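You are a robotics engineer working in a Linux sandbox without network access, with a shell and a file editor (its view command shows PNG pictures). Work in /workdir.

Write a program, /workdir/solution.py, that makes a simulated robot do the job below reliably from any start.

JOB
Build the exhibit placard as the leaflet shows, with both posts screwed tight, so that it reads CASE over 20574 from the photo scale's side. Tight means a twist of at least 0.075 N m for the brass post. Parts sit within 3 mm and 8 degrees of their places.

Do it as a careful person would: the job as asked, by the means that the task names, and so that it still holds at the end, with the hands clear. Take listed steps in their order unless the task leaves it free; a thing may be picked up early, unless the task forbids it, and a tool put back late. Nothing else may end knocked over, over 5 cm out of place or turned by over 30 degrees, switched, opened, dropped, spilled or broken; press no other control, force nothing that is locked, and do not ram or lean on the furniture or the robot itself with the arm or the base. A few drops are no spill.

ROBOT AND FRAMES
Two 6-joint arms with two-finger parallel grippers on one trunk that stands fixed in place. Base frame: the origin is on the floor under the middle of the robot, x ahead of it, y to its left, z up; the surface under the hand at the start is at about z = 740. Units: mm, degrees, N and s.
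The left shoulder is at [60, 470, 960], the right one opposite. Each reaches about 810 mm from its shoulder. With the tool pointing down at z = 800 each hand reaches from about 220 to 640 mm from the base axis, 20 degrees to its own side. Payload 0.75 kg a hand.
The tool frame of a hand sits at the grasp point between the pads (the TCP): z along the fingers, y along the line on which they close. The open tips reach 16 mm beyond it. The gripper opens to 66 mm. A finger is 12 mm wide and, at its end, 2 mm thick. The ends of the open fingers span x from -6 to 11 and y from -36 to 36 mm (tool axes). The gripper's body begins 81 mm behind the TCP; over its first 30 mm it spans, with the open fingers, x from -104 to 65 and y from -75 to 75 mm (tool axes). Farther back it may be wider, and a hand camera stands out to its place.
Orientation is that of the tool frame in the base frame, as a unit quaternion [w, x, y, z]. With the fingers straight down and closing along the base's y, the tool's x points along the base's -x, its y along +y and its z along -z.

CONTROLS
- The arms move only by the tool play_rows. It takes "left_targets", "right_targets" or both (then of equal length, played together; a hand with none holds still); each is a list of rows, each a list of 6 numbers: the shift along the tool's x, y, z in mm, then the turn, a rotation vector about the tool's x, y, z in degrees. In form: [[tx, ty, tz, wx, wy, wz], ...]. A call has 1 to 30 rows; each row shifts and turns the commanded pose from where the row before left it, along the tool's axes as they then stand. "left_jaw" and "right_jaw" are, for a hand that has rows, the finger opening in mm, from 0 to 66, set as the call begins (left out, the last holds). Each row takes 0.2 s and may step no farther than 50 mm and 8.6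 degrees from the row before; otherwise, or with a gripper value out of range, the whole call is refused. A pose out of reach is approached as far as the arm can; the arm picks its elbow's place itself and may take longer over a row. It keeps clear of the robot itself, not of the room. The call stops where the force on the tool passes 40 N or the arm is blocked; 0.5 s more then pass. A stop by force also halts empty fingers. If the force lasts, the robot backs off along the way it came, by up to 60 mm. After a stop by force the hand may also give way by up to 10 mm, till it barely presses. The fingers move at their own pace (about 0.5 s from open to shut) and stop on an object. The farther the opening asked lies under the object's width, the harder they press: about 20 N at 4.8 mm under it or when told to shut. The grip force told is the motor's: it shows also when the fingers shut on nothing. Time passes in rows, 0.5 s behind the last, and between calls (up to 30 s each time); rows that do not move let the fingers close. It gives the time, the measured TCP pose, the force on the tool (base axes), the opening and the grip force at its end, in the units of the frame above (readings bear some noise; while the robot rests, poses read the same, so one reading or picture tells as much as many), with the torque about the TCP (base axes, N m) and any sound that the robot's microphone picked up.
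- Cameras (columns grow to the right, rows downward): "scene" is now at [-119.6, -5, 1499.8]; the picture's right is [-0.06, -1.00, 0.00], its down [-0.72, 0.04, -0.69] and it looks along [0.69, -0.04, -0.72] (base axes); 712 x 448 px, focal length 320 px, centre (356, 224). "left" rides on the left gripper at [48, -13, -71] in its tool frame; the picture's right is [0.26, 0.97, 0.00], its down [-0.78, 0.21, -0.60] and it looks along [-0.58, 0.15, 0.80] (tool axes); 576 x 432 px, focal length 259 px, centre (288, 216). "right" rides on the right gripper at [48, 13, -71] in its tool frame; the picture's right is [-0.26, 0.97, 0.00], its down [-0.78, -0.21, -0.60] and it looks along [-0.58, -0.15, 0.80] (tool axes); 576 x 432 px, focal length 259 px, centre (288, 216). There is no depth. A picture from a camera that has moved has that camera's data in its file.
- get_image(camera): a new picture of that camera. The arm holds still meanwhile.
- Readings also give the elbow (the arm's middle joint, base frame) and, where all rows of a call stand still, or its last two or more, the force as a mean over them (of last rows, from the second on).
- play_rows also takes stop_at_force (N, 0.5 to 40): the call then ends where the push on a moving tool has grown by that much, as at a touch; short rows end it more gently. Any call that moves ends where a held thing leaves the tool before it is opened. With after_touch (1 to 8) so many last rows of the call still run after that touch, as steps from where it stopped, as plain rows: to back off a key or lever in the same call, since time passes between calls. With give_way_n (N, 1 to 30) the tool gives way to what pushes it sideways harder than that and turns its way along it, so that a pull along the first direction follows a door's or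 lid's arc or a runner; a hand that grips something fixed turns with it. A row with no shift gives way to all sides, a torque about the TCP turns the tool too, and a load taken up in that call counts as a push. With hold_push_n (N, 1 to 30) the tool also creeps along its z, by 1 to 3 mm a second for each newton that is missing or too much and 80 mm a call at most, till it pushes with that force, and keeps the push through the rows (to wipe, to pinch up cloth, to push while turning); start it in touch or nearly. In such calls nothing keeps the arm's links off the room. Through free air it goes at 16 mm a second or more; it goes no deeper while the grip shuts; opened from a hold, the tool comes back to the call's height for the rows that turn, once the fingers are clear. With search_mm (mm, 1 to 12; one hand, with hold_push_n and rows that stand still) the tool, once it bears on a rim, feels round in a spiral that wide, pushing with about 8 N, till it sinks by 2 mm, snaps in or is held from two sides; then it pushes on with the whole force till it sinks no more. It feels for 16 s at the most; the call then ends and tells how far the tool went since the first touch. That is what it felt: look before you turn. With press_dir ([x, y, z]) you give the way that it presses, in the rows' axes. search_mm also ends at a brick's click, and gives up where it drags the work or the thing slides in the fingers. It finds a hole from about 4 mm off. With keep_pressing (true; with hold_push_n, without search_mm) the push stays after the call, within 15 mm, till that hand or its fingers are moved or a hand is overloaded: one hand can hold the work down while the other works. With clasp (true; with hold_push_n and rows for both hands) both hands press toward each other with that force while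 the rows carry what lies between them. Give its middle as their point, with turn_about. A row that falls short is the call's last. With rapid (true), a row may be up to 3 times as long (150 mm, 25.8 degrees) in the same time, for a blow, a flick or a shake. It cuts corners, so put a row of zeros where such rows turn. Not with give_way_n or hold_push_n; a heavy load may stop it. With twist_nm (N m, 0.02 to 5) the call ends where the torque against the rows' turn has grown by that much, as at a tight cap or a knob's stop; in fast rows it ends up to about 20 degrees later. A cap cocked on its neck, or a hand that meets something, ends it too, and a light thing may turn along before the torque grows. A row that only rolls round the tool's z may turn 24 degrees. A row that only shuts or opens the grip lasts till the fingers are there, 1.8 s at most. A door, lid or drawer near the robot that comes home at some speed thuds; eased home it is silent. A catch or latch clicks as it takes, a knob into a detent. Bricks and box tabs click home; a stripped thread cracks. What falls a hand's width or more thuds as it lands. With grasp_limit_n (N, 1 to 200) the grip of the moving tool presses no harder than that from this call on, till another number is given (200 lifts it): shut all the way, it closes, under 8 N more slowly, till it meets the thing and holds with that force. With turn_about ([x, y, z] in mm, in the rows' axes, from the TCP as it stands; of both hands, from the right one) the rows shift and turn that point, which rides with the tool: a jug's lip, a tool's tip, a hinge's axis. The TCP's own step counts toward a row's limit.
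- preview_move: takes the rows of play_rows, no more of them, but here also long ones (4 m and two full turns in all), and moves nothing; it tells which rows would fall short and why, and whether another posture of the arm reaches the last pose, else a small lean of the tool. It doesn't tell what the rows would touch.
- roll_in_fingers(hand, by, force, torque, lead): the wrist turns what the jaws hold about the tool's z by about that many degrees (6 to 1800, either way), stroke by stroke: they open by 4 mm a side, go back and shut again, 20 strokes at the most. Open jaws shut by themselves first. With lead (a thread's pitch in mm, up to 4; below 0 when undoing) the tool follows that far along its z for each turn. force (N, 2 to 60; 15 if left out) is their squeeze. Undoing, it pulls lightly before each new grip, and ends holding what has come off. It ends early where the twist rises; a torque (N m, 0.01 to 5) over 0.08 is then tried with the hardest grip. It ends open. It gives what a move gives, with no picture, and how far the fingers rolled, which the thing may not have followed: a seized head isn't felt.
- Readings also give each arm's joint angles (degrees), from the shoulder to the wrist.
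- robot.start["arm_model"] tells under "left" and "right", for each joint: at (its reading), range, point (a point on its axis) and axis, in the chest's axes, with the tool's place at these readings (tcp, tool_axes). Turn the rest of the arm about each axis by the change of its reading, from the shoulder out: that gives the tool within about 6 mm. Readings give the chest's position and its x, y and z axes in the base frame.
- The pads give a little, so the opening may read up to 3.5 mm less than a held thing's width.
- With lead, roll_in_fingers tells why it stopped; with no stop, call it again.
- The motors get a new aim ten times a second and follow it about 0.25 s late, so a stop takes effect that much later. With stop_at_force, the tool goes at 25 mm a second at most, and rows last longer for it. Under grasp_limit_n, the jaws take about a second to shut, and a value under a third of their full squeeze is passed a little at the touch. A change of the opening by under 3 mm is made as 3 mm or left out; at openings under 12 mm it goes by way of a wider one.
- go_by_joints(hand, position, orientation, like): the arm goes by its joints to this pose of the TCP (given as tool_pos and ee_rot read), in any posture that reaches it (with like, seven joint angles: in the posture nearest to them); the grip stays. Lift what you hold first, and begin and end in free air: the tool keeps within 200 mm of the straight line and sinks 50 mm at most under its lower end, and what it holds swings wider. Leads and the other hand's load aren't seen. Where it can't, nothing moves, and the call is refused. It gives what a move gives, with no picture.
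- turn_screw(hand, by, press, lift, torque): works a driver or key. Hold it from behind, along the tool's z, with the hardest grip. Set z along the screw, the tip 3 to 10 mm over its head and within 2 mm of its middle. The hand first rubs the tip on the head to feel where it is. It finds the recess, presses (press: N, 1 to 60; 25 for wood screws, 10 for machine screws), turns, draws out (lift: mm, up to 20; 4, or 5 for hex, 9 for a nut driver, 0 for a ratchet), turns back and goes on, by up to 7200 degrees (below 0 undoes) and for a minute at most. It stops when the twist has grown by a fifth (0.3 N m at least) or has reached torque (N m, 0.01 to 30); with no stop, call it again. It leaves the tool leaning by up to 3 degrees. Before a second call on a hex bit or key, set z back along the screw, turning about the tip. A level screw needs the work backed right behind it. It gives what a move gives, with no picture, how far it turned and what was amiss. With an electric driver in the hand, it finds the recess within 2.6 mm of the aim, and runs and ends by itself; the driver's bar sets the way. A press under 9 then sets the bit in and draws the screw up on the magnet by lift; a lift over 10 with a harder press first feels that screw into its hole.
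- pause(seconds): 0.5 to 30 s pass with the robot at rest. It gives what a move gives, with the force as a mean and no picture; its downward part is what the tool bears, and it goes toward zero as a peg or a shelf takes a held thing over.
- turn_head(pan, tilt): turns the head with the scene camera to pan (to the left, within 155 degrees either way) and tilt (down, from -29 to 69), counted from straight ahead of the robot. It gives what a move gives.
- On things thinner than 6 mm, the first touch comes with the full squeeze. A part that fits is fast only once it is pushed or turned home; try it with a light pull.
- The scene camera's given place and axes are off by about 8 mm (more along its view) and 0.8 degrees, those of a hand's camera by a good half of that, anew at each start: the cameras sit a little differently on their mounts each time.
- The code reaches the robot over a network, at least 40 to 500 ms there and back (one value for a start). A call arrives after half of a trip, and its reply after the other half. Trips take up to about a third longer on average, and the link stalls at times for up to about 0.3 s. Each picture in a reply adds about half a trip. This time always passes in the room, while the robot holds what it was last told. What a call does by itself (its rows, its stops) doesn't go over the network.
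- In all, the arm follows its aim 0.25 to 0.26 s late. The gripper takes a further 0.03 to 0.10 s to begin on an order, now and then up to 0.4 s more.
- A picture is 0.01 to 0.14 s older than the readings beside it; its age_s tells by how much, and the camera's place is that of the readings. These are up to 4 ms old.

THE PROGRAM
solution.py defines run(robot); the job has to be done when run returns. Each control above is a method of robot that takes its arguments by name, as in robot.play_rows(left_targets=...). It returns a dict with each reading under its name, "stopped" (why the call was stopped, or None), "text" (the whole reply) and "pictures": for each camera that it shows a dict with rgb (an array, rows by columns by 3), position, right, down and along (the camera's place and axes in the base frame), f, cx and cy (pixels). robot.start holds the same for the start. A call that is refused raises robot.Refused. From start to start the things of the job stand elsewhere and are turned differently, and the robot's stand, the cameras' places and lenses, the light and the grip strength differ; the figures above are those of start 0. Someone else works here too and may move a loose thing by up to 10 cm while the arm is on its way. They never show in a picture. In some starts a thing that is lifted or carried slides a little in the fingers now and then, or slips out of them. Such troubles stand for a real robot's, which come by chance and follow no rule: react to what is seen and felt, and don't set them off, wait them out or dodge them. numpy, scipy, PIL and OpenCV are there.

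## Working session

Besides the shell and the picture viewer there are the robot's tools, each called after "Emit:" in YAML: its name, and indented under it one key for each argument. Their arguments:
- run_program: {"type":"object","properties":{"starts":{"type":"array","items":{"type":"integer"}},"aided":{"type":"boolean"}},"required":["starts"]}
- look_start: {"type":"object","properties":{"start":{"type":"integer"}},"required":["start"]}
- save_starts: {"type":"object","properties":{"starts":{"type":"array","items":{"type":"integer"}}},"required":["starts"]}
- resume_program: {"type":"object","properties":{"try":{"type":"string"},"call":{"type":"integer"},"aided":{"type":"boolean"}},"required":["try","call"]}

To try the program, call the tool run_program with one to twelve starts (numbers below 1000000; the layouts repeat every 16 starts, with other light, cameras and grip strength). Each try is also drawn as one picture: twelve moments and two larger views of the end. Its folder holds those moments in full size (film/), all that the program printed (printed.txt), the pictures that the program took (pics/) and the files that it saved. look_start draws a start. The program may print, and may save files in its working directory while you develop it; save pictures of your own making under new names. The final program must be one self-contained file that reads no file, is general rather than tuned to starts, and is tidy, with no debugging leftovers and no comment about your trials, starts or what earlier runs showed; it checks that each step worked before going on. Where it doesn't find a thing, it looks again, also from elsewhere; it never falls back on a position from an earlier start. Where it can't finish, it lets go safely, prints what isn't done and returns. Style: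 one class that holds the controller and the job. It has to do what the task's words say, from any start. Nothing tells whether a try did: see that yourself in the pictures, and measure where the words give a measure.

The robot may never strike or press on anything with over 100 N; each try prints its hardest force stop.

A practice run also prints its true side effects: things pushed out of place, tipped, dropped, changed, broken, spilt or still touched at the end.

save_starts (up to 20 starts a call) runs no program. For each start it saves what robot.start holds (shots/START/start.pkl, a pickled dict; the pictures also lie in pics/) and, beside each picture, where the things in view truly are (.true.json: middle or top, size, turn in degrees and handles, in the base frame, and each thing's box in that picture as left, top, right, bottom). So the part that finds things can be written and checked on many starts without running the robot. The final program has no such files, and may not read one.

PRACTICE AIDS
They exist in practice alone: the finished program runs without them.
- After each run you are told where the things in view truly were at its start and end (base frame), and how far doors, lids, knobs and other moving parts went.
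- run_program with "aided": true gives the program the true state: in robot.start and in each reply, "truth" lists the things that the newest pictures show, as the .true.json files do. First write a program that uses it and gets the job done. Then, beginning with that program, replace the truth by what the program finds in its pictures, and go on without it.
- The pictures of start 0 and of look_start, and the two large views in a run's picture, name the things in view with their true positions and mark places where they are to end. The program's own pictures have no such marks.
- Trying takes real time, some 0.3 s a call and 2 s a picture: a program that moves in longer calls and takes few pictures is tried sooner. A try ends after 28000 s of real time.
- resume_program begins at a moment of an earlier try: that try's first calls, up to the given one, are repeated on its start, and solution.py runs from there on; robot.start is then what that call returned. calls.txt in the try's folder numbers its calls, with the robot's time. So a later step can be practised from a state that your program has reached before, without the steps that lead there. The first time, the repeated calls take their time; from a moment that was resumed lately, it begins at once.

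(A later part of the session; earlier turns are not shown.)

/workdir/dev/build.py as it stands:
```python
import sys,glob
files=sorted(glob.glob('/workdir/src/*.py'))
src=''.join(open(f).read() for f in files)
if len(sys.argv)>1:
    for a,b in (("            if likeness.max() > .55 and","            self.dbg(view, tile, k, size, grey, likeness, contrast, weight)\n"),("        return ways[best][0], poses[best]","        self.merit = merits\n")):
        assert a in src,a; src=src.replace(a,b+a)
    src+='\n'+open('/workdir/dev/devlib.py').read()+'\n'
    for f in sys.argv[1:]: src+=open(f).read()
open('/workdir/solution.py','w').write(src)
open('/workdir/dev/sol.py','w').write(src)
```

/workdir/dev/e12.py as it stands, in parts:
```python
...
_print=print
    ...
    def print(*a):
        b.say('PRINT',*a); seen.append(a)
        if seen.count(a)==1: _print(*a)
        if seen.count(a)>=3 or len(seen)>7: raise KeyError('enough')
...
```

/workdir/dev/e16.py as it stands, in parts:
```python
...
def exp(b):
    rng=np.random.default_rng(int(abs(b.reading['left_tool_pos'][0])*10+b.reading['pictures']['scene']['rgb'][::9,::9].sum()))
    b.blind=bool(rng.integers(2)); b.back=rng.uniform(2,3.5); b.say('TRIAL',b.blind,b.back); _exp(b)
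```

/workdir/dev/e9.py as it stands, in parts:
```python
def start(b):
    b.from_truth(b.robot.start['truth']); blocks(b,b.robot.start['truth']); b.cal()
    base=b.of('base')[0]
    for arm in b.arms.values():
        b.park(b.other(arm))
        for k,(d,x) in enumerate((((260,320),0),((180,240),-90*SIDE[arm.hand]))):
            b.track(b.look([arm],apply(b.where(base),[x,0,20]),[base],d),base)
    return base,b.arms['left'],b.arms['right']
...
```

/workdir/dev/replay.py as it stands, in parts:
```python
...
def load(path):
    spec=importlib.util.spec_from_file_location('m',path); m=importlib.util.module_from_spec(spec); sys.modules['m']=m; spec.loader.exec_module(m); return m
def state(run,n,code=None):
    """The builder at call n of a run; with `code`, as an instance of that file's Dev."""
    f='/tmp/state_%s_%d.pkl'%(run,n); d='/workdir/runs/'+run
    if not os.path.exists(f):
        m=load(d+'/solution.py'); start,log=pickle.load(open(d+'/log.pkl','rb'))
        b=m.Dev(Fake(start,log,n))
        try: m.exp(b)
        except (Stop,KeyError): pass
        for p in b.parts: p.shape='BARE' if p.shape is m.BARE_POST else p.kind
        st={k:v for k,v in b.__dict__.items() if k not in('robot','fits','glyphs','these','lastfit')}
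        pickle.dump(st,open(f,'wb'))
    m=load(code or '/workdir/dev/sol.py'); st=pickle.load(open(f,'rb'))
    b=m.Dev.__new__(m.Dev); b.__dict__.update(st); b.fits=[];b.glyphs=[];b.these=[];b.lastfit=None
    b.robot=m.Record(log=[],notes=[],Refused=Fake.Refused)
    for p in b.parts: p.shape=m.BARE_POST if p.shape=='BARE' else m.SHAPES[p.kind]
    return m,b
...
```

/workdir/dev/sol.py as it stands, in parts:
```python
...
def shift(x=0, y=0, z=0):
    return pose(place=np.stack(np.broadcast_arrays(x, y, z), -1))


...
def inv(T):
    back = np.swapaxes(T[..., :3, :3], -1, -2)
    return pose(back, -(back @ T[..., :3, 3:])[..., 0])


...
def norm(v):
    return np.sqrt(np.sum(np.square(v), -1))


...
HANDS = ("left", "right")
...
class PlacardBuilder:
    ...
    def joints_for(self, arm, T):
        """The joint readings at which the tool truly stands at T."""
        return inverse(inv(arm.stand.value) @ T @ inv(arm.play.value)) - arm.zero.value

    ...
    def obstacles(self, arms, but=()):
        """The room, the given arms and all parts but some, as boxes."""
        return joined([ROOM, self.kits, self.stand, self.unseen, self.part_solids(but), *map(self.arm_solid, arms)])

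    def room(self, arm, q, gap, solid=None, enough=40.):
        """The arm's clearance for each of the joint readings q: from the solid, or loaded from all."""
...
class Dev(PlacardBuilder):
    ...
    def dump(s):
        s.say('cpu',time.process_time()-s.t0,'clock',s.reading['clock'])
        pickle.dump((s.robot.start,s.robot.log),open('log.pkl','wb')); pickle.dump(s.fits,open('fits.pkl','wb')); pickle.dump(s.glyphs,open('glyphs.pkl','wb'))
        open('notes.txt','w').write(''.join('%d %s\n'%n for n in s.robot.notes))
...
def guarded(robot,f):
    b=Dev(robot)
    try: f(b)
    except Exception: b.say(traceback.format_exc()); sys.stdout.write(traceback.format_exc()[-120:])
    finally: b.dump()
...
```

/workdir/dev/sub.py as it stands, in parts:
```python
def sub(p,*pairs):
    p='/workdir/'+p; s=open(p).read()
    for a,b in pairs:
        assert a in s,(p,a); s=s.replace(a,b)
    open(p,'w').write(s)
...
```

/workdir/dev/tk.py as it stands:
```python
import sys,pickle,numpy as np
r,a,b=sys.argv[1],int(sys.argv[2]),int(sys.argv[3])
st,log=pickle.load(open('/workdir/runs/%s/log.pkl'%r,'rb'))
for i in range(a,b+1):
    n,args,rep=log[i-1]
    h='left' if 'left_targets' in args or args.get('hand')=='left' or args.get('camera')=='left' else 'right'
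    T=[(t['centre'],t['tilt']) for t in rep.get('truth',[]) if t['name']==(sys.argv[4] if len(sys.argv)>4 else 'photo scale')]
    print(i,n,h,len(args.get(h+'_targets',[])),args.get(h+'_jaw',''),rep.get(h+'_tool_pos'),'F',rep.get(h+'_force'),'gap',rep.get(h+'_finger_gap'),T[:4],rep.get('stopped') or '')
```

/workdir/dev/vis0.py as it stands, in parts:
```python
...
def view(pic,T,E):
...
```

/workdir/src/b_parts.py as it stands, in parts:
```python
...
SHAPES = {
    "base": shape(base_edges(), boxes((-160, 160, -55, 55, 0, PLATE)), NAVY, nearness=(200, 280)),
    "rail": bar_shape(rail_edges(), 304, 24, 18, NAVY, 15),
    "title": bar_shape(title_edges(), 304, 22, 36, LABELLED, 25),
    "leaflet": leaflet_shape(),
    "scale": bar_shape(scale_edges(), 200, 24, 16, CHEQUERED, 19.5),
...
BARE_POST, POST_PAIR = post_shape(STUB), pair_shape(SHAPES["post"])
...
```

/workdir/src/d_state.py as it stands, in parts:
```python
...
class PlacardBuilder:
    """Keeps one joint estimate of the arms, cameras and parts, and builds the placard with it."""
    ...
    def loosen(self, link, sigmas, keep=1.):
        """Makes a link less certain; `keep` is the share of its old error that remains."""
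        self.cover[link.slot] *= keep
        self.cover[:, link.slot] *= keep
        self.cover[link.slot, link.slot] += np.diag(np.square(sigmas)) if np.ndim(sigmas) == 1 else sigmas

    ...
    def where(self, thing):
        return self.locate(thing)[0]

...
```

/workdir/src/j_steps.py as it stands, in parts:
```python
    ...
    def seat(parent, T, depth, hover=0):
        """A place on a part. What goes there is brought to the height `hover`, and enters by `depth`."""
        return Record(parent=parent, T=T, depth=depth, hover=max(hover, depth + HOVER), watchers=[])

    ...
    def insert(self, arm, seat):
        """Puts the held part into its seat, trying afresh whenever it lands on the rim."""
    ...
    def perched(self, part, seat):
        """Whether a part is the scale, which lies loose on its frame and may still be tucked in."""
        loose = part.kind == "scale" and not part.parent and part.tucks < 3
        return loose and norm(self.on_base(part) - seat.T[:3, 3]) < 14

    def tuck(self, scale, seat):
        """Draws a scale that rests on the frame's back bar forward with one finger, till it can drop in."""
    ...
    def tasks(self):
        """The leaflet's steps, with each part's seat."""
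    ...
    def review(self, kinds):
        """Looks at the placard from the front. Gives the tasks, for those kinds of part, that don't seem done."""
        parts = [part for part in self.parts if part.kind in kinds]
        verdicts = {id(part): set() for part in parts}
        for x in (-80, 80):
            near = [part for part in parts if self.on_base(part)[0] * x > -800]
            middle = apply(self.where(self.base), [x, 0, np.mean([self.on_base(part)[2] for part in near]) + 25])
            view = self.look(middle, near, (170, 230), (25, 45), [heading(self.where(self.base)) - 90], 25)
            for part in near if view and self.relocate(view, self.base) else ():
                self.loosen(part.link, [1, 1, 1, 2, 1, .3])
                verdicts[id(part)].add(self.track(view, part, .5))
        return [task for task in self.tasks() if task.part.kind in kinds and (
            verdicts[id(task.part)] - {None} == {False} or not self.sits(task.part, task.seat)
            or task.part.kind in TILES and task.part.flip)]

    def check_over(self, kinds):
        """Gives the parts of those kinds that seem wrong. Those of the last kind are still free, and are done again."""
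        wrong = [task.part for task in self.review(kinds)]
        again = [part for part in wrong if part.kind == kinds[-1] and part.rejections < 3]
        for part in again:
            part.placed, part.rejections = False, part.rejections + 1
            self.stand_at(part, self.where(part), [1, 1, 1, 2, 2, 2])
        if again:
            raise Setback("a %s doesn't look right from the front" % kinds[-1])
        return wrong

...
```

```bash
cd /workdir && python3 - <<'E'
import sys; sys.path.insert(0,'dev')
from sub import sub
sub('src/j_steps.py',('''                self.loosen(part.link, [1, 1, 1, 2, 1, .3])
''','''                self.loosen(part.link, [1, 1, 1, .4 if part.kind in ("rail", "title") else 2, 1, .3])
'''))
E
mkdir -p dev/states; cat > dev/e17.py <<'E'
# goes on from the saved state that fits the resumed moment
import pickle,glob
def run(robot):
    S=[pickle.load(open(f,'rb')) for f in glob.glob('/workdir/dev/states/*.pkl')]
    st=min(S,key=lambda s:sum(norm(np.subtract(s['reading'][h+'_tool_pos'],robot.start[h+'_tool_pos'])) for h in HANDS))
    def init(s,r):
        s.__dict__.update(st); s.robot=r; s.fits=[]; s.glyphs=[]; s.these=[]; s.lastfit=None; s.troubles=Setback,ValueError,r.Refused
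        for p in s.parts:
            p.shape=BARE_POST if p.shape=='BARE' else SHAPES[p.kind]
            for k in ('tucks','rejections'): p.__dict__.setdefault(k,0)
    PlacardBuilder.__init__=init; _print('state at',st['reading']['clock'],robot.start.get('clock'))
    guarded(robot,exp)
E
for p in "33 836" "77 830" "84 1098" "67 747" "239 1016"; do set -- $p; (OMP_NUM_THREADS=1 python3 dev/replay.py 038_start$1 $2 > /tmp/rp_$1.txt 2>&1; cp /tmp/state_038_start$1_$2.pkl dev/states/) & done; wait; tail -n 3 /tmp/rp_*.txt; ls -la dev/states; nproc; for p in "33 836" "77 830" "84 1098" "67 747" "239 1016"; do set -- $p; sed -n "$2p" runs/038_start$1/calls.txt; done; python3 dev/build.py dev/e12.py dev/e16.py dev/e17.py
```

```text
==> /tmp/rp_239.txt <==
Setback: the scale isn't in its place.

==> /tmp/rp_33.txt <==
Setback: the scale isn't in its place.

==> /tmp/rp_67.txt <==
Setback: the right arm was stopped on its way (stopped in row 24 (right hand): the held thing left the tool; the commanded pose is now the measured one).

==> /tmp/rp_77.txt <==
Setback: the scale isn't in its place.

==> /tmp/rp_84.txt <==
Setback: the base is not where it was.
Setback: a scale doesn't look right from the front.
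total 210056
drwxr-xr-x 2 agent agent     4096 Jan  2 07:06 .
drwxr-xr-x 3 agent agent     4096 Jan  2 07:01 ..
-rw-r--r-- 1 agent agent 54960136 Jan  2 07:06 state_038_start239_1016.pkl
-rw-r--r-- 1 agent agent 43015716 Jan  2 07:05 state_038_start33_836.pkl
-rw-r--r-- 1 agent agent 13154474 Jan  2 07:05 state_038_start67_747.pkl
-rw-r--r-- 1 agent agent 54960139 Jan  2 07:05 state_038_start77_830.pkl
-rw-r--r-- 1 agent agent 48987904 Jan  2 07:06 state_038_start84_1098.pkl
2
836 1474.5 s get_image
830 1645.1 s get_image
1098 2062.7 s get_image
747 1559.6 s get_image
1016 2244.4 s get_image
```

Emit:
resume_program:
  try: "038_start77"
  call: 830
  aided: true

```text
start 77: the program crashed; ended at 1645 s after 0 calls; force stops 0; side effects: none; picture: runs/039_start77/film.png
truly, at the start (base frame, mm): placard base middle [432.0, -36.0, 754.0], turned -87.0 degrees; number tile middle [493.0, 415.0, 765.0], turned -131.0 degrees; number tile middle [279.0, -41.0, 765.0], turned -93.0 degrees; number tile middle [587.0, 154.0, 765.0], turned -148.0 degrees; number tile middle [657.0, 250.0, 765.0], turned 18.0 degrees; number tile middle [331.0, 354.0, 765.0], turned -5.0 degrees; letter tile middle [639.0, 368.0, 765.0], turned 82.0 degrees; letter tile middle [286.0, 196.0, 765.0], turned 114.0 degrees; letter tile middle [285.0, 272.0, 765.0], turned -59.0 degrees; letter tile middle [645.0, 178.0, 765.0], turned -118.0 degrees; letter rail middle [340.0, -30.0, 749.0], turned -90.0 degrees; title bar middle [585.0, -59.0, 758.0], turned -94.0 degrees; photo scale middle [328.0, -306.0, 748.0], turned -126.0 degrees; brass post middle [557.0, -271.0, 812.0], turned -98.0 degrees; brass post middle [549.0, -330.0, 812.0], turned -98.0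 degrees; tile block middle [450.0, 265.0, 748.0], turned -90.0 degrees
truly, at the end (base frame, mm): placard base middle [432.0, -35.0, 754.0], turned -86.0 degrees; number tile middle [446.0, 62.0, 777.0], turned -87.0 degrees; number tile middle [448.0, 13.0, 777.0], turned -86.0 degrees; number tile middle [452.0, -33.0, 777.0], turned -86.0 degrees; number tile middle [455.0, -83.0, 777.0], turned -86.0 degrees; number tile middle [458.0, -129.0, 777.0], turned -86.0 degrees; letter tile middle [448.0, 38.0, 837.0], turned -87.0 degrees; letter tile middle [451.0, -10.0, 837.0], turned -87.0 degrees; letter tile middle [453.0, -57.0, 837.0], turned -87.0 degrees; letter tile middle [456.0, -104.0, 837.0], turned -87.0 degrees; letter rail middle [451.0, -33.0, 815.0], turned -87.0 degrees; title bar middle [452.0, -34.0, 884.0], turned -86.0 degrees; photo scale middle [405.0, -36.0, 774.0], turned -87.0 degrees; brass post middle [443.0, 104.0, 822.0], turned -152.0 degrees; brass post middle [460.0, -172.0, 822.0], turned -127.0 degrees; swab carton middle [395.0, 640.0, 750.0], turned -6.0 degrees
Traceback (most recent call last):
  File "solution.py", line 2375, in run
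    S=[pickle.load(open(f,'rb')) for f in glob.glob('/workdir/dev/states/*.pkl')]
       ~~~~~~~~~~~^^^^^^^^^^^^^^
```

Emit:
resume_program:
  try: "038_start33"
  call: 836
  aided: true

```text
start 33: the program crashed; ended at 1475 s after 0 calls; force stops 0; side effects: none; picture: runs/040_start33/film.png
truly, at the start (base frame, mm): placard base middle [474.0, 52.0, 754.0], turned -87.0 degrees; number tile middle [308.0, 534.0, 765.0], turned -62.0 degrees; number tile middle [304.0, 402.0, 765.0], turned -69.0 degrees; number tile middle [604.0, 355.0, 765.0], turned 58.0 degrees; number tile middle [307.0, 465.0, 765.0], turned -175.0 degrees; number tile middle [632.0, 12.0, 765.0], turned -100.0 degrees; letter tile middle [613.0, 213.0, 765.0], turned 16.0 degrees; letter tile middle [310.0, 305.0, 765.0], turned 106.0 degrees; letter tile middle [617.0, 273.0, 765.0], turned 8.0 degrees; letter tile middle [290.0, 261.0, 765.0], turned -5.0 degrees; letter rail middle [322.0, 23.0, 749.0], turned -95.0 degrees; title bar middle [565.0, 70.0, 758.0], turned -90.0 degrees; photo scale middle [424.0, -232.0, 748.0], turned -81.0 degrees; brass post middle [634.0, -183.0, 812.0], turned -92.0 degrees; brass post middle [632.0, -243.0, 812.0], turned -92.0 degrees; tile block middle [450.0, 365.0, 748.0], turned -90.0 degrees
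truly, at the end (base frame, mm): placard base middle [475.0, 52.0, 754.0], turned -87.0 degrees; number tile middle [489.0, 149.0, 777.0], turned -87.0 degrees; number tile middle [492.0, 100.0, 777.0], turned -87.0 degrees; number tile middle [495.0, 52.0, 777.0], turned -87.0 degrees; number tile middle [498.0, 4.0, 777.0], turned -87.0 degrees; number tile middle [501.0, -44.0, 777.0], turned -86.0 degrees; letter tile middle [491.0, 123.0, 837.0], turned -85.0 degrees; letter tile middle [494.0, 75.0, 837.0], turned -87.0 degrees; letter tile middle [496.0, 28.0, 837.0], turned -87.0 degrees; letter tile middle [499.0, -20.0, 837.0], turned -86.0 degrees; letter rail middle [495.0, 52.0, 815.0], turned -87.0 degrees; title bar middle [495.0, 52.0, 884.0], turned -86.0 degrees; photo scale middle [449.0, 51.0, 775.0], turned -87.0 degrees; brass post middle [486.0, 191.0, 822.0], turned -87.0 degrees; brass post middle [503.0, -85.0, 822.0], turned -106.0 degrees; tile block middle [450.0, 365.0, 748.0], turned -90.0 degrees
Traceback (most recent call last):
  File "solution.py", line 2375, in run
    S=[pickle.load(open(f,'rb')) for f in glob.glob('/workdir/dev/states/*.pkl')]
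       ~~~~~~~~~~~^^^^^^^^^^^^^^
```

Emit:
resume_program:
  try: "038_start67"
  call: 747
  aided: true

```text
start 67: the program crashed; ended at 1560 s after 0 calls; force stops 0; side effects: none; picture: runs/041_start67/film.png
truly, at the start (base frame, mm): placard base middle [439.0, -28.0, 754.0], turned -89.0 degrees; number tile middle [305.0, 178.0, 765.0], turned -119.0 degrees; number tile middle [397.0, 407.0, 765.0], turned -119.0 degrees; number tile middle [636.0, -131.0, 765.0], turned -71.0 degrees; number tile middle [671.0, 202.0, 765.0], turned 141.0 degrees; number tile middle [633.0, 85.0, 765.0], turned 160.0 degrees; letter tile middle [534.0, -103.0, 765.0], turned 107.0 degrees; letter tile middle [318.0, 333.0, 765.0], turned -24.0 degrees; letter tile middle [589.0, 288.0, 765.0], turned 141.0 degrees; letter tile middle [579.0, 211.0, 765.0], turned 158.0 degrees; letter rail middle [310.0, -50.0, 749.0], turned -104.0 degrees; title bar middle [581.0, -40.0, 758.0], turned 89.0 degrees; photo scale middle [462.0, -386.0, 748.0], turned 109.0 degrees; brass post middle [602.0, -285.0, 812.0], turned -64.0 degrees; brass post middle [628.0, -339.0, 812.0], turned -64.0 degrees; swab carton middle [395.0, 640.0, 750.0], turned -6.0 degrees
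truly, at the end (base frame, mm): placard base middle [438.0, -28.0, 754.0], turned -90.0 degrees; number tile middle [458.0, 69.0, 777.0], turned -90.0 degrees; number tile middle [458.0, 20.0, 777.0], turned -90.0 degrees; number tile middle [458.0, -27.0, 777.0], turned -90.0 degrees; number tile middle [459.0, -75.0, 777.0], turned -90.0 degrees; number tile middle [459.0, -124.0, 777.0], turned -89.0 degrees; letter tile middle [278.0, 33.0, 746.0], turned -31.0 degrees; letter tile middle [459.0, -4.0, 837.0], turned -90.0 degrees; letter tile middle [460.0, -51.0, 837.0], turned -90.0 degrees; letter tile middle [460.0, -99.0, 837.0], turned -89.0 degrees; letter rail middle [459.0, -28.0, 815.0], turned -90.0 degrees; title bar middle [581.0, -40.0, 758.0], turned 89.0 degrees; photo scale middle [462.0, -386.0, 748.0], turned 109.0 degrees; brass post middle [457.0, 110.0, 822.0], turned 23.0 degrees; brass post middle [459.0, -166.0, 822.0], turned -60.0 degrees; post block middle [614.0, -314.0, 758.0], turned -66.0 degrees
Traceback (most recent call last):
  File "solution.py", line 2375, in run
    S=[pickle.load(open(f,'rb')) for f in glob.glob('/workdir/dev/states/*.pkl')]
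       ~~~~~~~~~~~^^^^^^^^^^^^^^
```

```bash
cd /workdir && sed -i "s/'robot','fits','glyphs','these','lastfit')}/'robot','fits','glyphs','these','lastfit','troubles')}/" dev/replay.py && python3 - <<'E'
import sys,glob,pickle; sys.path.insert(0,'dev'); import replay, __main__
__main__.Fake=replay.Fake
for f in glob.glob('dev/states/*.pkl'):
    s=pickle.load(open(f,'rb')); s.pop('troubles',None)
    for a in s['arms'].values(): a.view.maps={}
    pickle.dump(s,open(f,'wb'))
E
python3 -c "
import pickle,glob
for f in glob.glob('/workdir/dev/states/*.pkl'): s=pickle.load(open(f,'rb')); print(f,s['reading']['clock'])"; python3 dev/build.py dev/e12.py dev/e16.py dev/e17.py; grep -n "def tuck" -A32 src/j_steps.py | head -40
```

```text
/workdir/dev/states/state_038_start77_830.pkl 1645.0
/workdir/dev/states/state_038_start33_836.pkl 1474.5
/workdir/dev/states/state_038_start67_747.pkl 1559.5
/workdir/dev/states/state_038_start239_1016.pkl 2244.0
/workdir/dev/states/state_038_start84_1098.pkl 2062.5
50:    def tuck(self, scale, seat):
51-        """Draws a scale that rests on the frame's back bar forward with one finger, till it can drop in."""
52-        roll, spin, lean = grid((19, 22, 25, 28), (0, 180), range(-30, 31, 10))
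53-        tools = turn(X, roll) @ shift(y=-OPEN / 2) @ turn(Z, spin) @ turn(Y, lean) @ DOWN @ shift(-4, 0, -17)
54-        around, behind = self.obstacles([], [scale]), 16 + np.clip(self.offset(scale, seat)[1], 2, 8)
55-
56-        def finger_at(y, back=0):
57-            return self.where(self.base) @ seat.T @ shift(0, y, 11) @ tools @ shift(z=-back)
58-
59-        scale.tucks += 1
60-        costs = np.array([np.maximum(*[self.pose_costs(arm, finger_at(behind, back), OPEN, around) for back in (0, 60)])
61-                          for arm in self.arms.values()]) + roll / 10 + abs(lean) / 30
62-        if not np.isfinite(costs.min()):
63-            raise Setback("no finger gets behind the scale")
64-        hand, k = np.unravel_index(costs.argmin(), costs.shape)
65-        arm = self.arms[HANDS[hand]]
66-        self.park(self.other(arm))
67-        self.travel(arm, finger_at(behind, 60)[k], OPEN)
68-        for back in (20, 0):
69-            self.relocate(self.picture(arm), self.base)
70-            self.line(arm, finger_at(behind, back)[k], step=6)
71-            self.settle(arm, finger_at(behind, back)[k], within=1.2, tries=2)
72-        self.line(arm, finger_at(9)[k], step=1.5, free=False)
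73-        self.settle(arm, finger_at(9)[k], tries=2)
74-        for back in (3, 60):
75-            self.line(arm, finger_at(19, back)[k], step=3, free=False)
76-        self.attach(scale, self.base, seat.T, [1.5, 1.5, 1.5, 6, 1, .6])
77-
78-    def sits(self, part, seat):
79-        """Whether a part, as last measured, is home in its seat."""
80-        T = self.where(seat.parent) @ seat.T
81-        gaps = [abs(untwist(inv(T @ spin) @ self.where(part))) for spin in part.shape.spins]
82-        gap = min(gaps, key=lambda gap: gap[5])
```

Emit:
resume_program:
  try: "038_start77"
  call: 830
  aided: true

```text
start 77: the program ran to its end; ended at 1645 s after 0 calls; force stops 0; side effects: none; picture: runs/042_start77/film.png
truly, at the start (base frame, mm): placard base middle [432.0, -36.0, 754.0], turned -87.0 degrees; number tile middle [493.0, 415.0, 765.0], turned -131.0 degrees; number tile middle [279.0, -41.0, 765.0], turned -93.0 degrees; number tile middle [587.0, 154.0, 765.0], turned -148.0 degrees; number tile middle [657.0, 250.0, 765.0], turned 18.0 degrees; number tile middle [331.0, 354.0, 765.0], turned -5.0 degrees; letter tile middle [639.0, 368.0, 765.0], turned 82.0 degrees; letter tile middle [286.0, 196.0, 765.0], turned 114.0 degrees; letter tile middle [285.0, 272.0, 765.0], turned -59.0 degrees; letter tile middle [645.0, 178.0, 765.0], turned -118.0 degrees; letter rail middle [340.0, -30.0, 749.0], turned -90.0 degrees; title bar middle [585.0, -59.0, 758.0], turned -94.0 degrees; photo scale middle [328.0, -306.0, 748.0], turned -126.0 degrees; brass post middle [557.0, -271.0, 812.0], turned -98.0 degrees; brass post middle [549.0, -330.0, 812.0], turned -98.0 degrees; tile block middle [450.0, 265.0, 748.0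], turned -90.0 degrees
truly, at the end (base frame, mm): placard base middle [432.0, -35.0, 754.0], turned -86.0 degrees; number tile middle [446.0, 62.0, 777.0], turned -87.0 degrees; number tile middle [448.0, 13.0, 777.0], turned -86.0 degrees; number tile middle [452.0, -33.0, 777.0], turned -86.0 degrees; number tile middle [455.0, -83.0, 777.0], turned -86.0 degrees; number tile middle [458.0, -129.0, 777.0], turned -86.0 degrees; letter tile middle [448.0, 38.0, 837.0], turned -87.0 degrees; letter tile middle [451.0, -10.0, 837.0], turned -87.0 degrees; letter tile middle [453.0, -57.0, 837.0], turned -87.0 degrees; letter tile middle [456.0, -104.0, 837.0], turned -87.0 degrees; letter rail middle [451.0, -33.0, 815.0], turned -87.0 degrees; title bar middle [452.0, -34.0, 884.0], turned -86.0 degrees; photo scale middle [405.0, -36.0, 774.0], turned -87.0 degrees; brass post middle [443.0, 104.0, 822.0], turned -152.0 degrees; brass post middle [460.0, -172.0, 822.0], turned -127.0 degrees; swab carton middle [395.0, 640.0, 750.0], turned -6.0 degrees
state at 1645.0 1645.1
                                                                       ~~~~~~~~~~~~~~~~~~~~~^^^^^^^^^
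KeyError: 'scene'
```

```bash
cd /workdir && sed -i 's/guarded(robot,exp)/guarded(robot,_exp)/' dev/e17.py && python3 dev/build.py dev/e12.py dev/e16.py dev/e17.py && python3 - <<'E'
import sys; sys.path.insert(0,'dev'); import replay,numpy as np
# offline: does the push find a pose, in each saved state?
for run,n in (('038_start77',830),('038_start33',836),('038_start84',1098),('038_start239',1016)):
    import shutil; shutil.copy('dev/states/state_%s_%d.pkl'%(run,n),'/tmp/')
    m,b=replay.state(run,n)
    for p in b.parts: p.__dict__.setdefault('tucks',0); p.__dict__.setdefault('rejections',0)
    t=[t for t in b.tasks() if t.part.kind=='scale'][0]
    class Got(Exception): pass
    def travel(arm,T,*a,**k):
        L=m.inv(b.where(b.base)@t.seat.T)@T; print(run,b.perched(t.part,t.seat),arm.hand,L[:3,3].round(),L[:3,2].round(2),b.room(arm,b.joints_for(arm,T@m.shift(z=60))[None],66,b.obstacles([],[t.part]))); raise Got
    b.park=lambda a:None; b.travel=travel
    try: b.tuck(t.part,t.seat)
    except Got: pass
    except RuntimeError as e: print(run,e)
E
```

```text
038_start77 True right [ -4. -40.  70.] [-0.    0.37 -0.93] [7.21]
038_start33 True left [  4. -37.  70.] [ 0.    0.37 -0.93] [4.74]
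038_start84 True left [ -4. -38.  73.] [-0.    0.33 -0.95] [5.98]
038_start239 True right [ -4. -39.  70.] [ 0.    0.37 -0.93] [7.14]
```

Emit:
resume_program:
  try: "038_start77"
  call: 830
  aided: true

```text
start 77: the program ran to its end; ended at 1742 s after 38 calls; force stops 0; side effects: none; picture: runs/043_start77/film.png
truly, at the start (base frame, mm): placard base middle [432.0, -36.0, 754.0], turned -87.0 degrees; number tile middle [493.0, 415.0, 765.0], turned -131.0 degrees; number tile middle [279.0, -41.0, 765.0], turned -93.0 degrees; number tile middle [587.0, 154.0, 765.0], turned -148.0 degrees; number tile middle [657.0, 250.0, 765.0], turned 18.0 degrees; number tile middle [331.0, 354.0, 765.0], turned -5.0 degrees; letter tile middle [639.0, 368.0, 765.0], turned 82.0 degrees; letter tile middle [286.0, 196.0, 765.0], turned 114.0 degrees; letter tile middle [285.0, 272.0, 765.0], turned -59.0 degrees; letter tile middle [645.0, 178.0, 765.0], turned -118.0 degrees; letter rail middle [340.0, -30.0, 749.0], turned -90.0 degrees; title bar middle [585.0, -59.0, 758.0], turned -94.0 degrees; photo scale middle [328.0, -306.0, 748.0], turned -126.0 degrees; brass post middle [557.0, -271.0, 812.0], turned -98.0 degrees; brass post middle [549.0, -330.0, 812.0], turned -98.0 degrees; tile block middle [450.0, 265.0, 748.0], turned -90.0 degrees
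truly, at the end (base frame, mm): placard base middle [432.0, -35.0, 754.0], turned -86.0 degrees; number tile middle [446.0, 62.0, 777.0], turned -87.0 degrees; number tile middle [448.0, 13.0, 777.0], turned -86.0 degrees; number tile middle [452.0, -33.0, 777.0], turned -86.0 degrees; number tile middle [455.0, -83.0, 777.0], turned -86.0 degrees; number tile middle [458.0, -129.0, 777.0], turned -86.0 degrees; letter tile middle [448.0, 38.0, 837.0], turned -87.0 degrees; letter tile middle [451.0, -10.0, 837.0], turned -87.0 degrees; letter tile middle [453.0, -57.0, 837.0], turned -87.0 degrees; letter tile middle [456.0, -104.0, 837.0], turned -87.0 degrees; letter rail middle [451.0, -33.0, 815.0], turned -87.0 degrees; title bar middle [452.0, -34.0, 884.0], turned -86.0 degrees; photo scale middle [402.0, -37.0, 772.0], turned -86.0 degrees; brass post middle [443.0, 104.0, 822.0], turned -152.0 degrees; brass post middle [460.0, -172.0, 822.0], turned -127.0 degrees; powder jar middle [365.0, -605.0, 763.0], turned -90.0 degrees
state at 1645.0 1645.1
Setback: forced wipe.
The placard is built.
```

Emit:
resume_program:
  try: "038_start33"
  call: 836
  aided: true

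```text
start 33: the program ran to its end; ended at 1562 s after 37 calls; force stops 0; side effects: none; picture: runs/044_start33/film.png
truly, at the start (base frame, mm): placard base middle [474.0, 52.0, 754.0], turned -87.0 degrees; number tile middle [308.0, 534.0, 765.0], turned -62.0 degrees; number tile middle [304.0, 402.0, 765.0], turned -69.0 degrees; number tile middle [604.0, 355.0, 765.0], turned 58.0 degrees; number tile middle [307.0, 465.0, 765.0], turned -175.0 degrees; number tile middle [632.0, 12.0, 765.0], turned -100.0 degrees; letter tile middle [613.0, 213.0, 765.0], turned 16.0 degrees; letter tile middle [310.0, 305.0, 765.0], turned 106.0 degrees; letter tile middle [617.0, 273.0, 765.0], turned 8.0 degrees; letter tile middle [290.0, 261.0, 765.0], turned -5.0 degrees; letter rail middle [322.0, 23.0, 749.0], turned -95.0 degrees; title bar middle [565.0, 70.0, 758.0], turned -90.0 degrees; photo scale middle [424.0, -232.0, 748.0], turned -81.0 degrees; brass post middle [634.0, -183.0, 812.0], turned -92.0 degrees; brass post middle [632.0, -243.0, 812.0], turned -92.0 degrees; tile block middle [450.0, 365.0, 748.0], turned -90.0 degrees
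truly, at the end (base frame, mm): placard base middle [475.0, 52.0, 754.0], turned -87.0 degrees; number tile middle [489.0, 149.0, 777.0], turned -87.0 degrees; number tile middle [492.0, 100.0, 777.0], turned -87.0 degrees; number tile middle [495.0, 52.0, 777.0], turned -87.0 degrees; number tile middle [498.0, 4.0, 777.0], turned -87.0 degrees; number tile middle [501.0, -44.0, 777.0], turned -86.0 degrees; letter tile middle [491.0, 123.0, 837.0], turned -85.0 degrees; letter tile middle [494.0, 75.0, 837.0], turned -87.0 degrees; letter tile middle [496.0, 28.0, 837.0], turned -87.0 degrees; letter tile middle [499.0, -20.0, 837.0], turned -86.0 degrees; letter rail middle [495.0, 52.0, 815.0], turned -87.0 degrees; title bar middle [495.0, 52.0, 884.0], turned -86.0 degrees; photo scale middle [445.0, 51.0, 772.0], turned -87.0 degrees; brass post middle [486.0, 191.0, 822.0], turned -87.0 degrees; brass post middle [503.0, -85.0, 822.0], turned -106.0 degrees; powder jar middle [365.0, -505.0, 763.0], turned -90.0 degrees
state at 1474.5 1474.5
Setback: forced wipe.
The placard is built.
```

Emit:
resume_program:
  try: "038_start67"
  call: 747
  aided: true

```text
start 67: the program ran to its end; ended at 1971 s after 212 calls; force stops 0; side effects: none; picture: runs/045_start67/film.png
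truly, at the start (base frame, mm): placard base middle [439.0, -28.0, 754.0], turned -89.0 degrees; number tile middle [305.0, 178.0, 765.0], turned -119.0 degrees; number tile middle [397.0, 407.0, 765.0], turned -119.0 degrees; number tile middle [636.0, -131.0, 765.0], turned -71.0 degrees; number tile middle [671.0, 202.0, 765.0], turned 141.0 degrees; number tile middle [633.0, 85.0, 765.0], turned 160.0 degrees; letter tile middle [534.0, -103.0, 765.0], turned 107.0 degrees; letter tile middle [318.0, 333.0, 765.0], turned -24.0 degrees; letter tile middle [589.0, 288.0, 765.0], turned 141.0 degrees; letter tile middle [579.0, 211.0, 765.0], turned 158.0 degrees; letter rail middle [310.0, -50.0, 749.0], turned -104.0 degrees; title bar middle [581.0, -40.0, 758.0], turned 89.0 degrees; photo scale middle [462.0, -386.0, 748.0], turned 109.0 degrees; brass post middle [602.0, -285.0, 812.0], turned -64.0 degrees; brass post middle [628.0, -339.0, 812.0], turned -64.0 degrees; swab carton middle [395.0, 640.0, 750.0], turned -6.0 degrees
truly, at the end (base frame, mm): placard base middle [438.0, -28.0, 754.0], turned -90.0 degrees; number tile middle [458.0, 69.0, 777.0], turned -90.0 degrees; number tile middle [458.0, 20.0, 777.0], turned -90.0 degrees; number tile middle [458.0, -27.0, 777.0], turned -90.0 degrees; number tile middle [459.0, -75.0, 777.0], turned -90.0 degrees; number tile middle [459.0, -124.0, 777.0], turned -89.0 degrees; letter tile middle [459.0, 44.0, 837.0], turned -89.0 degrees; letter tile middle [459.0, -5.0, 837.0], turned -90.0 degrees; letter tile middle [460.0, -51.0, 837.0], turned -90.0 degrees; letter tile middle [460.0, -99.0, 837.0], turned -89.0 degrees; letter rail middle [459.0, -28.0, 815.0], turned -90.0 degrees;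 title bar middle [458.0, -27.0, 884.0], turned 91.0 degrees; photo scale middle [408.0, -29.0, 772.0], turned 90.0 degrees; brass post middle [457.0, 110.0, 822.0], turned 23.0 degrees; brass post middle [459.0, -165.0, 822.0], turned -60.0 degrees; powder jar middle [365.0, -605.0, 763.0], turned -90.0 degrees
state at 1559.5 1559.6
Setback: a scale doesn't look right from the front.
Setback: forced wipe.
The placard is built.
```

Emit:
resume_program:
  try: "038_start239"
  call: 1016
  aided: true

```text
start 239: the program ran to its end; ended at 2377 s after 52 calls; force stops 0; side effects: none; picture: runs/046_start239/film.png
truly, at the start (base frame, mm): placard base middle [459.0, -105.0, 754.0], turned -95.0 degrees; number tile middle [529.0, 93.0, 765.0], turned 23.0 degrees; number tile middle [330.0, 250.0, 765.0], turned -163.0 degrees; number tile middle [473.0, 359.0, 765.0], turned -118.0 degrees; number tile middle [294.0, 157.0, 765.0], turned -121.0 degrees; number tile middle [512.0, 157.0, 772.0], turned -90.0 degrees; letter tile middle [376.0, 418.0, 765.0], turned 74.0 degrees; letter tile middle [263.0, 230.0, 765.0], turned 88.0 degrees; letter tile middle [683.0, 209.0, 765.0], turned -167.0 degrees; letter tile middle [571.0, 337.0, 765.0], turned -7.0 degrees; letter rail middle [339.0, -91.0, 749.0], turned -84.0 degrees; title bar middle [582.0, -96.0, 758.0], turned 91.0 degrees; photo scale middle [377.0, -442.0, 748.0], turned -3.0 degrees; brass post middle [527.0, -317.0, 812.0], turned -102.0 degrees; brass post middle [515.0, -376.0, 812.0], turned -102.0 degrees; tile block middle [450.0, 215.0, 748.0], turned -90.0 degrees
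truly, at the end (base frame, mm): placard base middle [460.0, -106.0, 754.0], turned -95.0 degrees; number tile middle [489.0, -12.0, 777.0], turned -95.0 degrees; number tile middle [484.0, -60.0, 777.0], turned -96.0 degrees; number tile middle [479.0, -107.0, 777.0], turned -95.0 degrees; number tile middle [475.0, -156.0, 777.0], turned -96.0 degrees; number tile middle [471.0, -203.0, 777.0], turned -95.0 degrees; letter tile middle [488.0, -36.0, 837.0], turned -95.0 degrees; letter tile middle [484.0, -83.0, 837.0], turned -95.0 degrees; letter tile middle [478.0, -132.0, 837.0], turned -95.0 degrees; letter tile middle [474.0, -179.0, 837.0], turned -95.0 degrees; letter rail middle [481.0, -107.0, 815.0], turned -95.0 degrees; title bar middle [480.0, -107.0, 884.0], turned 85.0 degrees; photo scale middle [424.0, -99.0, 777.0], turned 82.0 degrees; brass post middle [492.0, 30.0, 822.0], turned 167.0 degrees; brass post middle [467.0, -245.0, 822.0], turned -160.0 degrees; swab carton middle [395.0, 590.0, 750.0], turned -6.0 degrees
state at 2244.0 2244.4
Setback: the scale isn't in its place.
n(seen)>7: raise KeyError('enough')
                                        ^^^^^^^^^^^^^^^^^^^^^^^^
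KeyError: 'enough'
```

```bash
cd /workdir && ls runs | tail -4; grep -E "SITS|PRINT|>> tuck|<" runs/043_start77/notes.txt | cut -c1-130; python3 dev/tk.py 043_start77 3 16
```

```text
043_start77
044_start33
045_start67
046_start239
2 >> tuck ('scale', 4) t=1650
15 SITS True [-0.48 -0.65 -0.68 -5.29 -0.05  0.05] [([402.0, -36.0, 772.0], 0)]
19 SITS True [-0.79 -1.96 -0.81 -4.64 -0.09 -0.2 ] [([402.0, -36.0, 772.0], 0)]
19 PRINT Setback: forced wipe.
21 >> tuck ('scale', 4) t=1696
33 SITS True [-0.63 -1.98 -0.28  0.16  0.16  0.21] [([402.0, -37.0, 772.0], 0)]
37 SITS True [-0.64 -1.53 -0.52 -0.2   0.04  0.06] [([402.0, -37.0, 772.0], 0)]
38 PRINT The placard is built.
3 play_rows right 28 66.0 [359.5, -30.2, 835.0] F [0.2, 1.2, 1.5] gap 66.0 [([405.0, -36.0, 774.0], 15)] 
4 get_image right 0  None F None gap None [([405.0, -36.0, 774.0], 15)] 
5 play_rows right 8  [373.7, -30.9, 796.6] F [-3.0, -5.4, 1.2] gap 66.0 [([405.0, -36.0, 774.0], 15)] 
6 play_rows right 2  [375.2, -30.6, 797.9] F [-1.9, -6.4, 1.5] gap 66.0 [([405.0, -36.0, 774.0], 15)] 
7 get_image right 0  None F None gap None [([405.0, -36.0, 774.0], 15)] 
8 play_rows right 5  [381.4, -29.5, 779.9] F [-3.0, -4.3, 0.9] gap 66.0 [([405.0, -36.0, 774.0], 15)] 
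9 play_rows right 9  [373.8, -32.3, 780.3] F [3.6, 6.5, -2.7] gap 66.0 [([402.0, -37.0, 772.0], 0)] 
10 play_rows right 2  [373.6, -32.3, 780.8] F [4.3, 5.2, -3.0] gap 66.0 [([402.0, -37.0, 772.0], 0)] 
11 play_rows right 2  [373.5, -32.1, 780.7] F [2.1, 0.1, 2.9] gap 66.0 [([402.0, -36.0, 772.0], 0)] 
12 play_rows right 4  [374.8, -28.7, 780.2] F [-3.3, -5.1, 0.5] gap 66.0 [([402.0, -36.0, 772.0], 0)] 
13 play_rows right 21  [354.8, -29.7, 833.3] F [2.9, 5.6, -1.5] gap 66.0 [([402.0, -36.0, 772.0], 0)] 
14 play_rows right 22 66.0 [316.9, -32.4, 865.3] F [1.8, 4.5, -1.3] gap 66.0 [([402.0, -36.0, 772.0], 0)] 
15 get_image right 0  None F None gap None [([402.0, -36.0, 772.0], 0)] 
16 play_rows right 8 66.0 [365.9, -0.5, 871.6] F [1.9, 5.2, -1.8] gap 66.0 [([402.0, -36.0, 772.0], 0)] 
```

```bash
cd /workdir && grep -E "SITS|PRINT|>> tuck|<" runs/046_start239/notes.txt | cut -c1-130; echo; grep -E "SPOILED|PECK scale|SITS|>> tuck" runs/038_start239/notes.txt | cut -c1-150; echo; grep -E "SPOILED|SITS|PRINT|>> tuck|PLAN letter|meet" runs/045_start67/notes.txt | cut -c1-150; python3 - <<'E'
import glob,cv2,numpy as np
P=sorted(glob.glob('/workdir/runs/046_start239/pics/*.png'),key=lambda f:int(f.split('/')[-1].split('_')[0]))
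P=[f for f in P if 'scene' not in f]; P=[P[i] for i in np.linspace(0,len(P)-1,6).astype(int)]
ims=[]
for f in P:
    im=cv2.resize(cv2.imread(f),(480,360)); cv2.putText(im,f.split('/')[-1],(4,20),0,.7,(0,255,0),2); ims.append(im)
cv2.imwrite('/workdir/v/a.png',np.vstack([np.hstack(ims[i:i+3]) for i in (0,3)]))
E
```

```text
2 >> tuck ('scale', 4) t=2250
15 SITS False [-3.11 -6.38  4.05  8.97 -0.17 -2.49] [([424.0, -99.0, 777.0], 0)]
17 SITS False [-3.57 -6.71  4.71  8.65  0.06 -2.44] [([424.0, -99.0, 777.0], 0)]
17 PRINT Setback: the scale isn't in its place.
19 >> tuck ('scale', 4) t=2296
34 SITS False [-3.02 -7.85  4.04 -6.55 -0.18 -2.49] [([424.0, -99.0, 777.0], 0)]
36 SITS False [-3.51 -8.19  4.65 -6.31  0.08 -2.54] [([424.0, -99.0, 777.0], 0)]
36 PRINT Setback: the scale isn't in its place.
38 >> tuck ('scale', 4) t=2342
50 SITS False [-3.08 -8.07  4.03 -9.18  0.04 -2.6 ] [([424.0, -99.0, 777.0], 0)]
52 SITS False [ -3.58  -8.75   4.28 -11.33  -0.06  -2.45] [([424.0, -99.0, 777.0], 0)]
52 PRINT Setback: the scale isn't in its place.

1001 PECK scale -0.9 aim [0. 0.] hover [-0.25 -0.42  7.49] seen [-0.89  1.01 -1.38  0.32  0.34  0.74] F [-3.  -4.6 10.5]
1008 SPOILED [-2.31  3.7   1.66  0.07  1.18  0.14]
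1012 SITS False [-2.63  3.76  3.48 -0.3   0.2  -0.43] [([436.0, -100.0, 777.0], 0)]
1014 SITS False [-3.07  4.61  4.66 -4.86 -0.04 -0.07] [([436.0, -100.0, 777.0], 0)]
1016 SITS False [-3.71  4.23  4.44 -8.5  -0.08 -0.03] [([436.0, -100.0, 777.0], 0)]
1018 >> tuck ('scale', 4) t=2251
1029 SITS False [-4.32  4.54  5.01  4.    1.47  0.17] [([435.0, -99.0, 777.0], 17)]
1031 SITS False [-4.67  6.41  5.31 22.38  1.56 -0.03] [([435.0, -99.0, 777.0], 17)]
1033 SITS False [-4.65  7.29  5.34 22.47  2.85  0.44] [([435.0, -99.0, 777.0], 17)]
1054 PECK scale -0.9 aim [0. 0.] hover [-0.3  -0.13  8.22] seen [-0.76  2.73 -1.1   0.79  0.15  0.22] F [-5.  -6.2 10.3]
1062 SITS True [ 0.71 -1.01 -0.46 -1.36  0.36  0.34] [([430.0, -104.0, 772.0], 0)]
1066 SITS True [ 0.82 -2.03  0.15 -7.18 -0.32 -0.22] [([430.0, -104.0, 772.0], 0)]
1068 >> tuck ('scale', 4) t=2366
1077 SITS True [ 0.87 -1.73 -0.39  0.58 -0.05  0.02] [([430.0, -104.0, 772.0], 0)]
1081 SITS True [ 0.91 -2.14  0.07  0.73 -0.12 -0.07] [([430.0, -104.0, 772.0], 0)]

17 PLAN letter 8 left w 40 pad [ 0.  9. 41.] lean -62 off 13 take 4.3 give inf station [559. 387. 740.] 42 0
25    <play_rows> left hand out of reach, approached as far as the arm can: row 1 (row 1: the arm would meet the robot's body; short by 3.0 mm and 0.0
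38 PLAN letter 8 left w 12 pad [ 0.  0. 38.] lean -10 off 0 take 0.0 give 0.2 
165 SPOILED [ 0.13  3.01 -0.94 -0.18  0.33  0.04]
169 SITS False [ 0.2   3.66  1.89 19.72  0.24 -0.54] [([411.0, -28.0, 775.0], 16)]
173 SITS False [ 0.56  3.    2.92 17.91 -0.07 -0.66] [([411.0, -28.0, 775.0], 16)]
173 PRINT Setback: a scale doesn't look right from the front.
175 >> tuck ('scale', 4) t=1883
188 SITS True [ 1.03 -1.56 -0.63 -4.43 -0.24 -0.12] [([408.0, -29.0, 772.0], 0)]
192 SITS True [ 0.9  -1.73 -0.21 -5.74 -0.14 -0.14] [([408.0, -29.0, 772.0], 0)]
192 PRINT Setback: forced wipe.
194 >> tuck ('scale', 4) t=1928
207 SITS True [ 1.18 -1.47 -0.65 -5.91 -0.2  -0.03] [([408.0, -29.0, 772.0], 0)]
211 SITS True [ 0.55 -2.06 -0.25 -7.47 -0.29 -0.17] [([408.0, -29.0, 772.0], 0)]
212 PRINT The placard is built.
```

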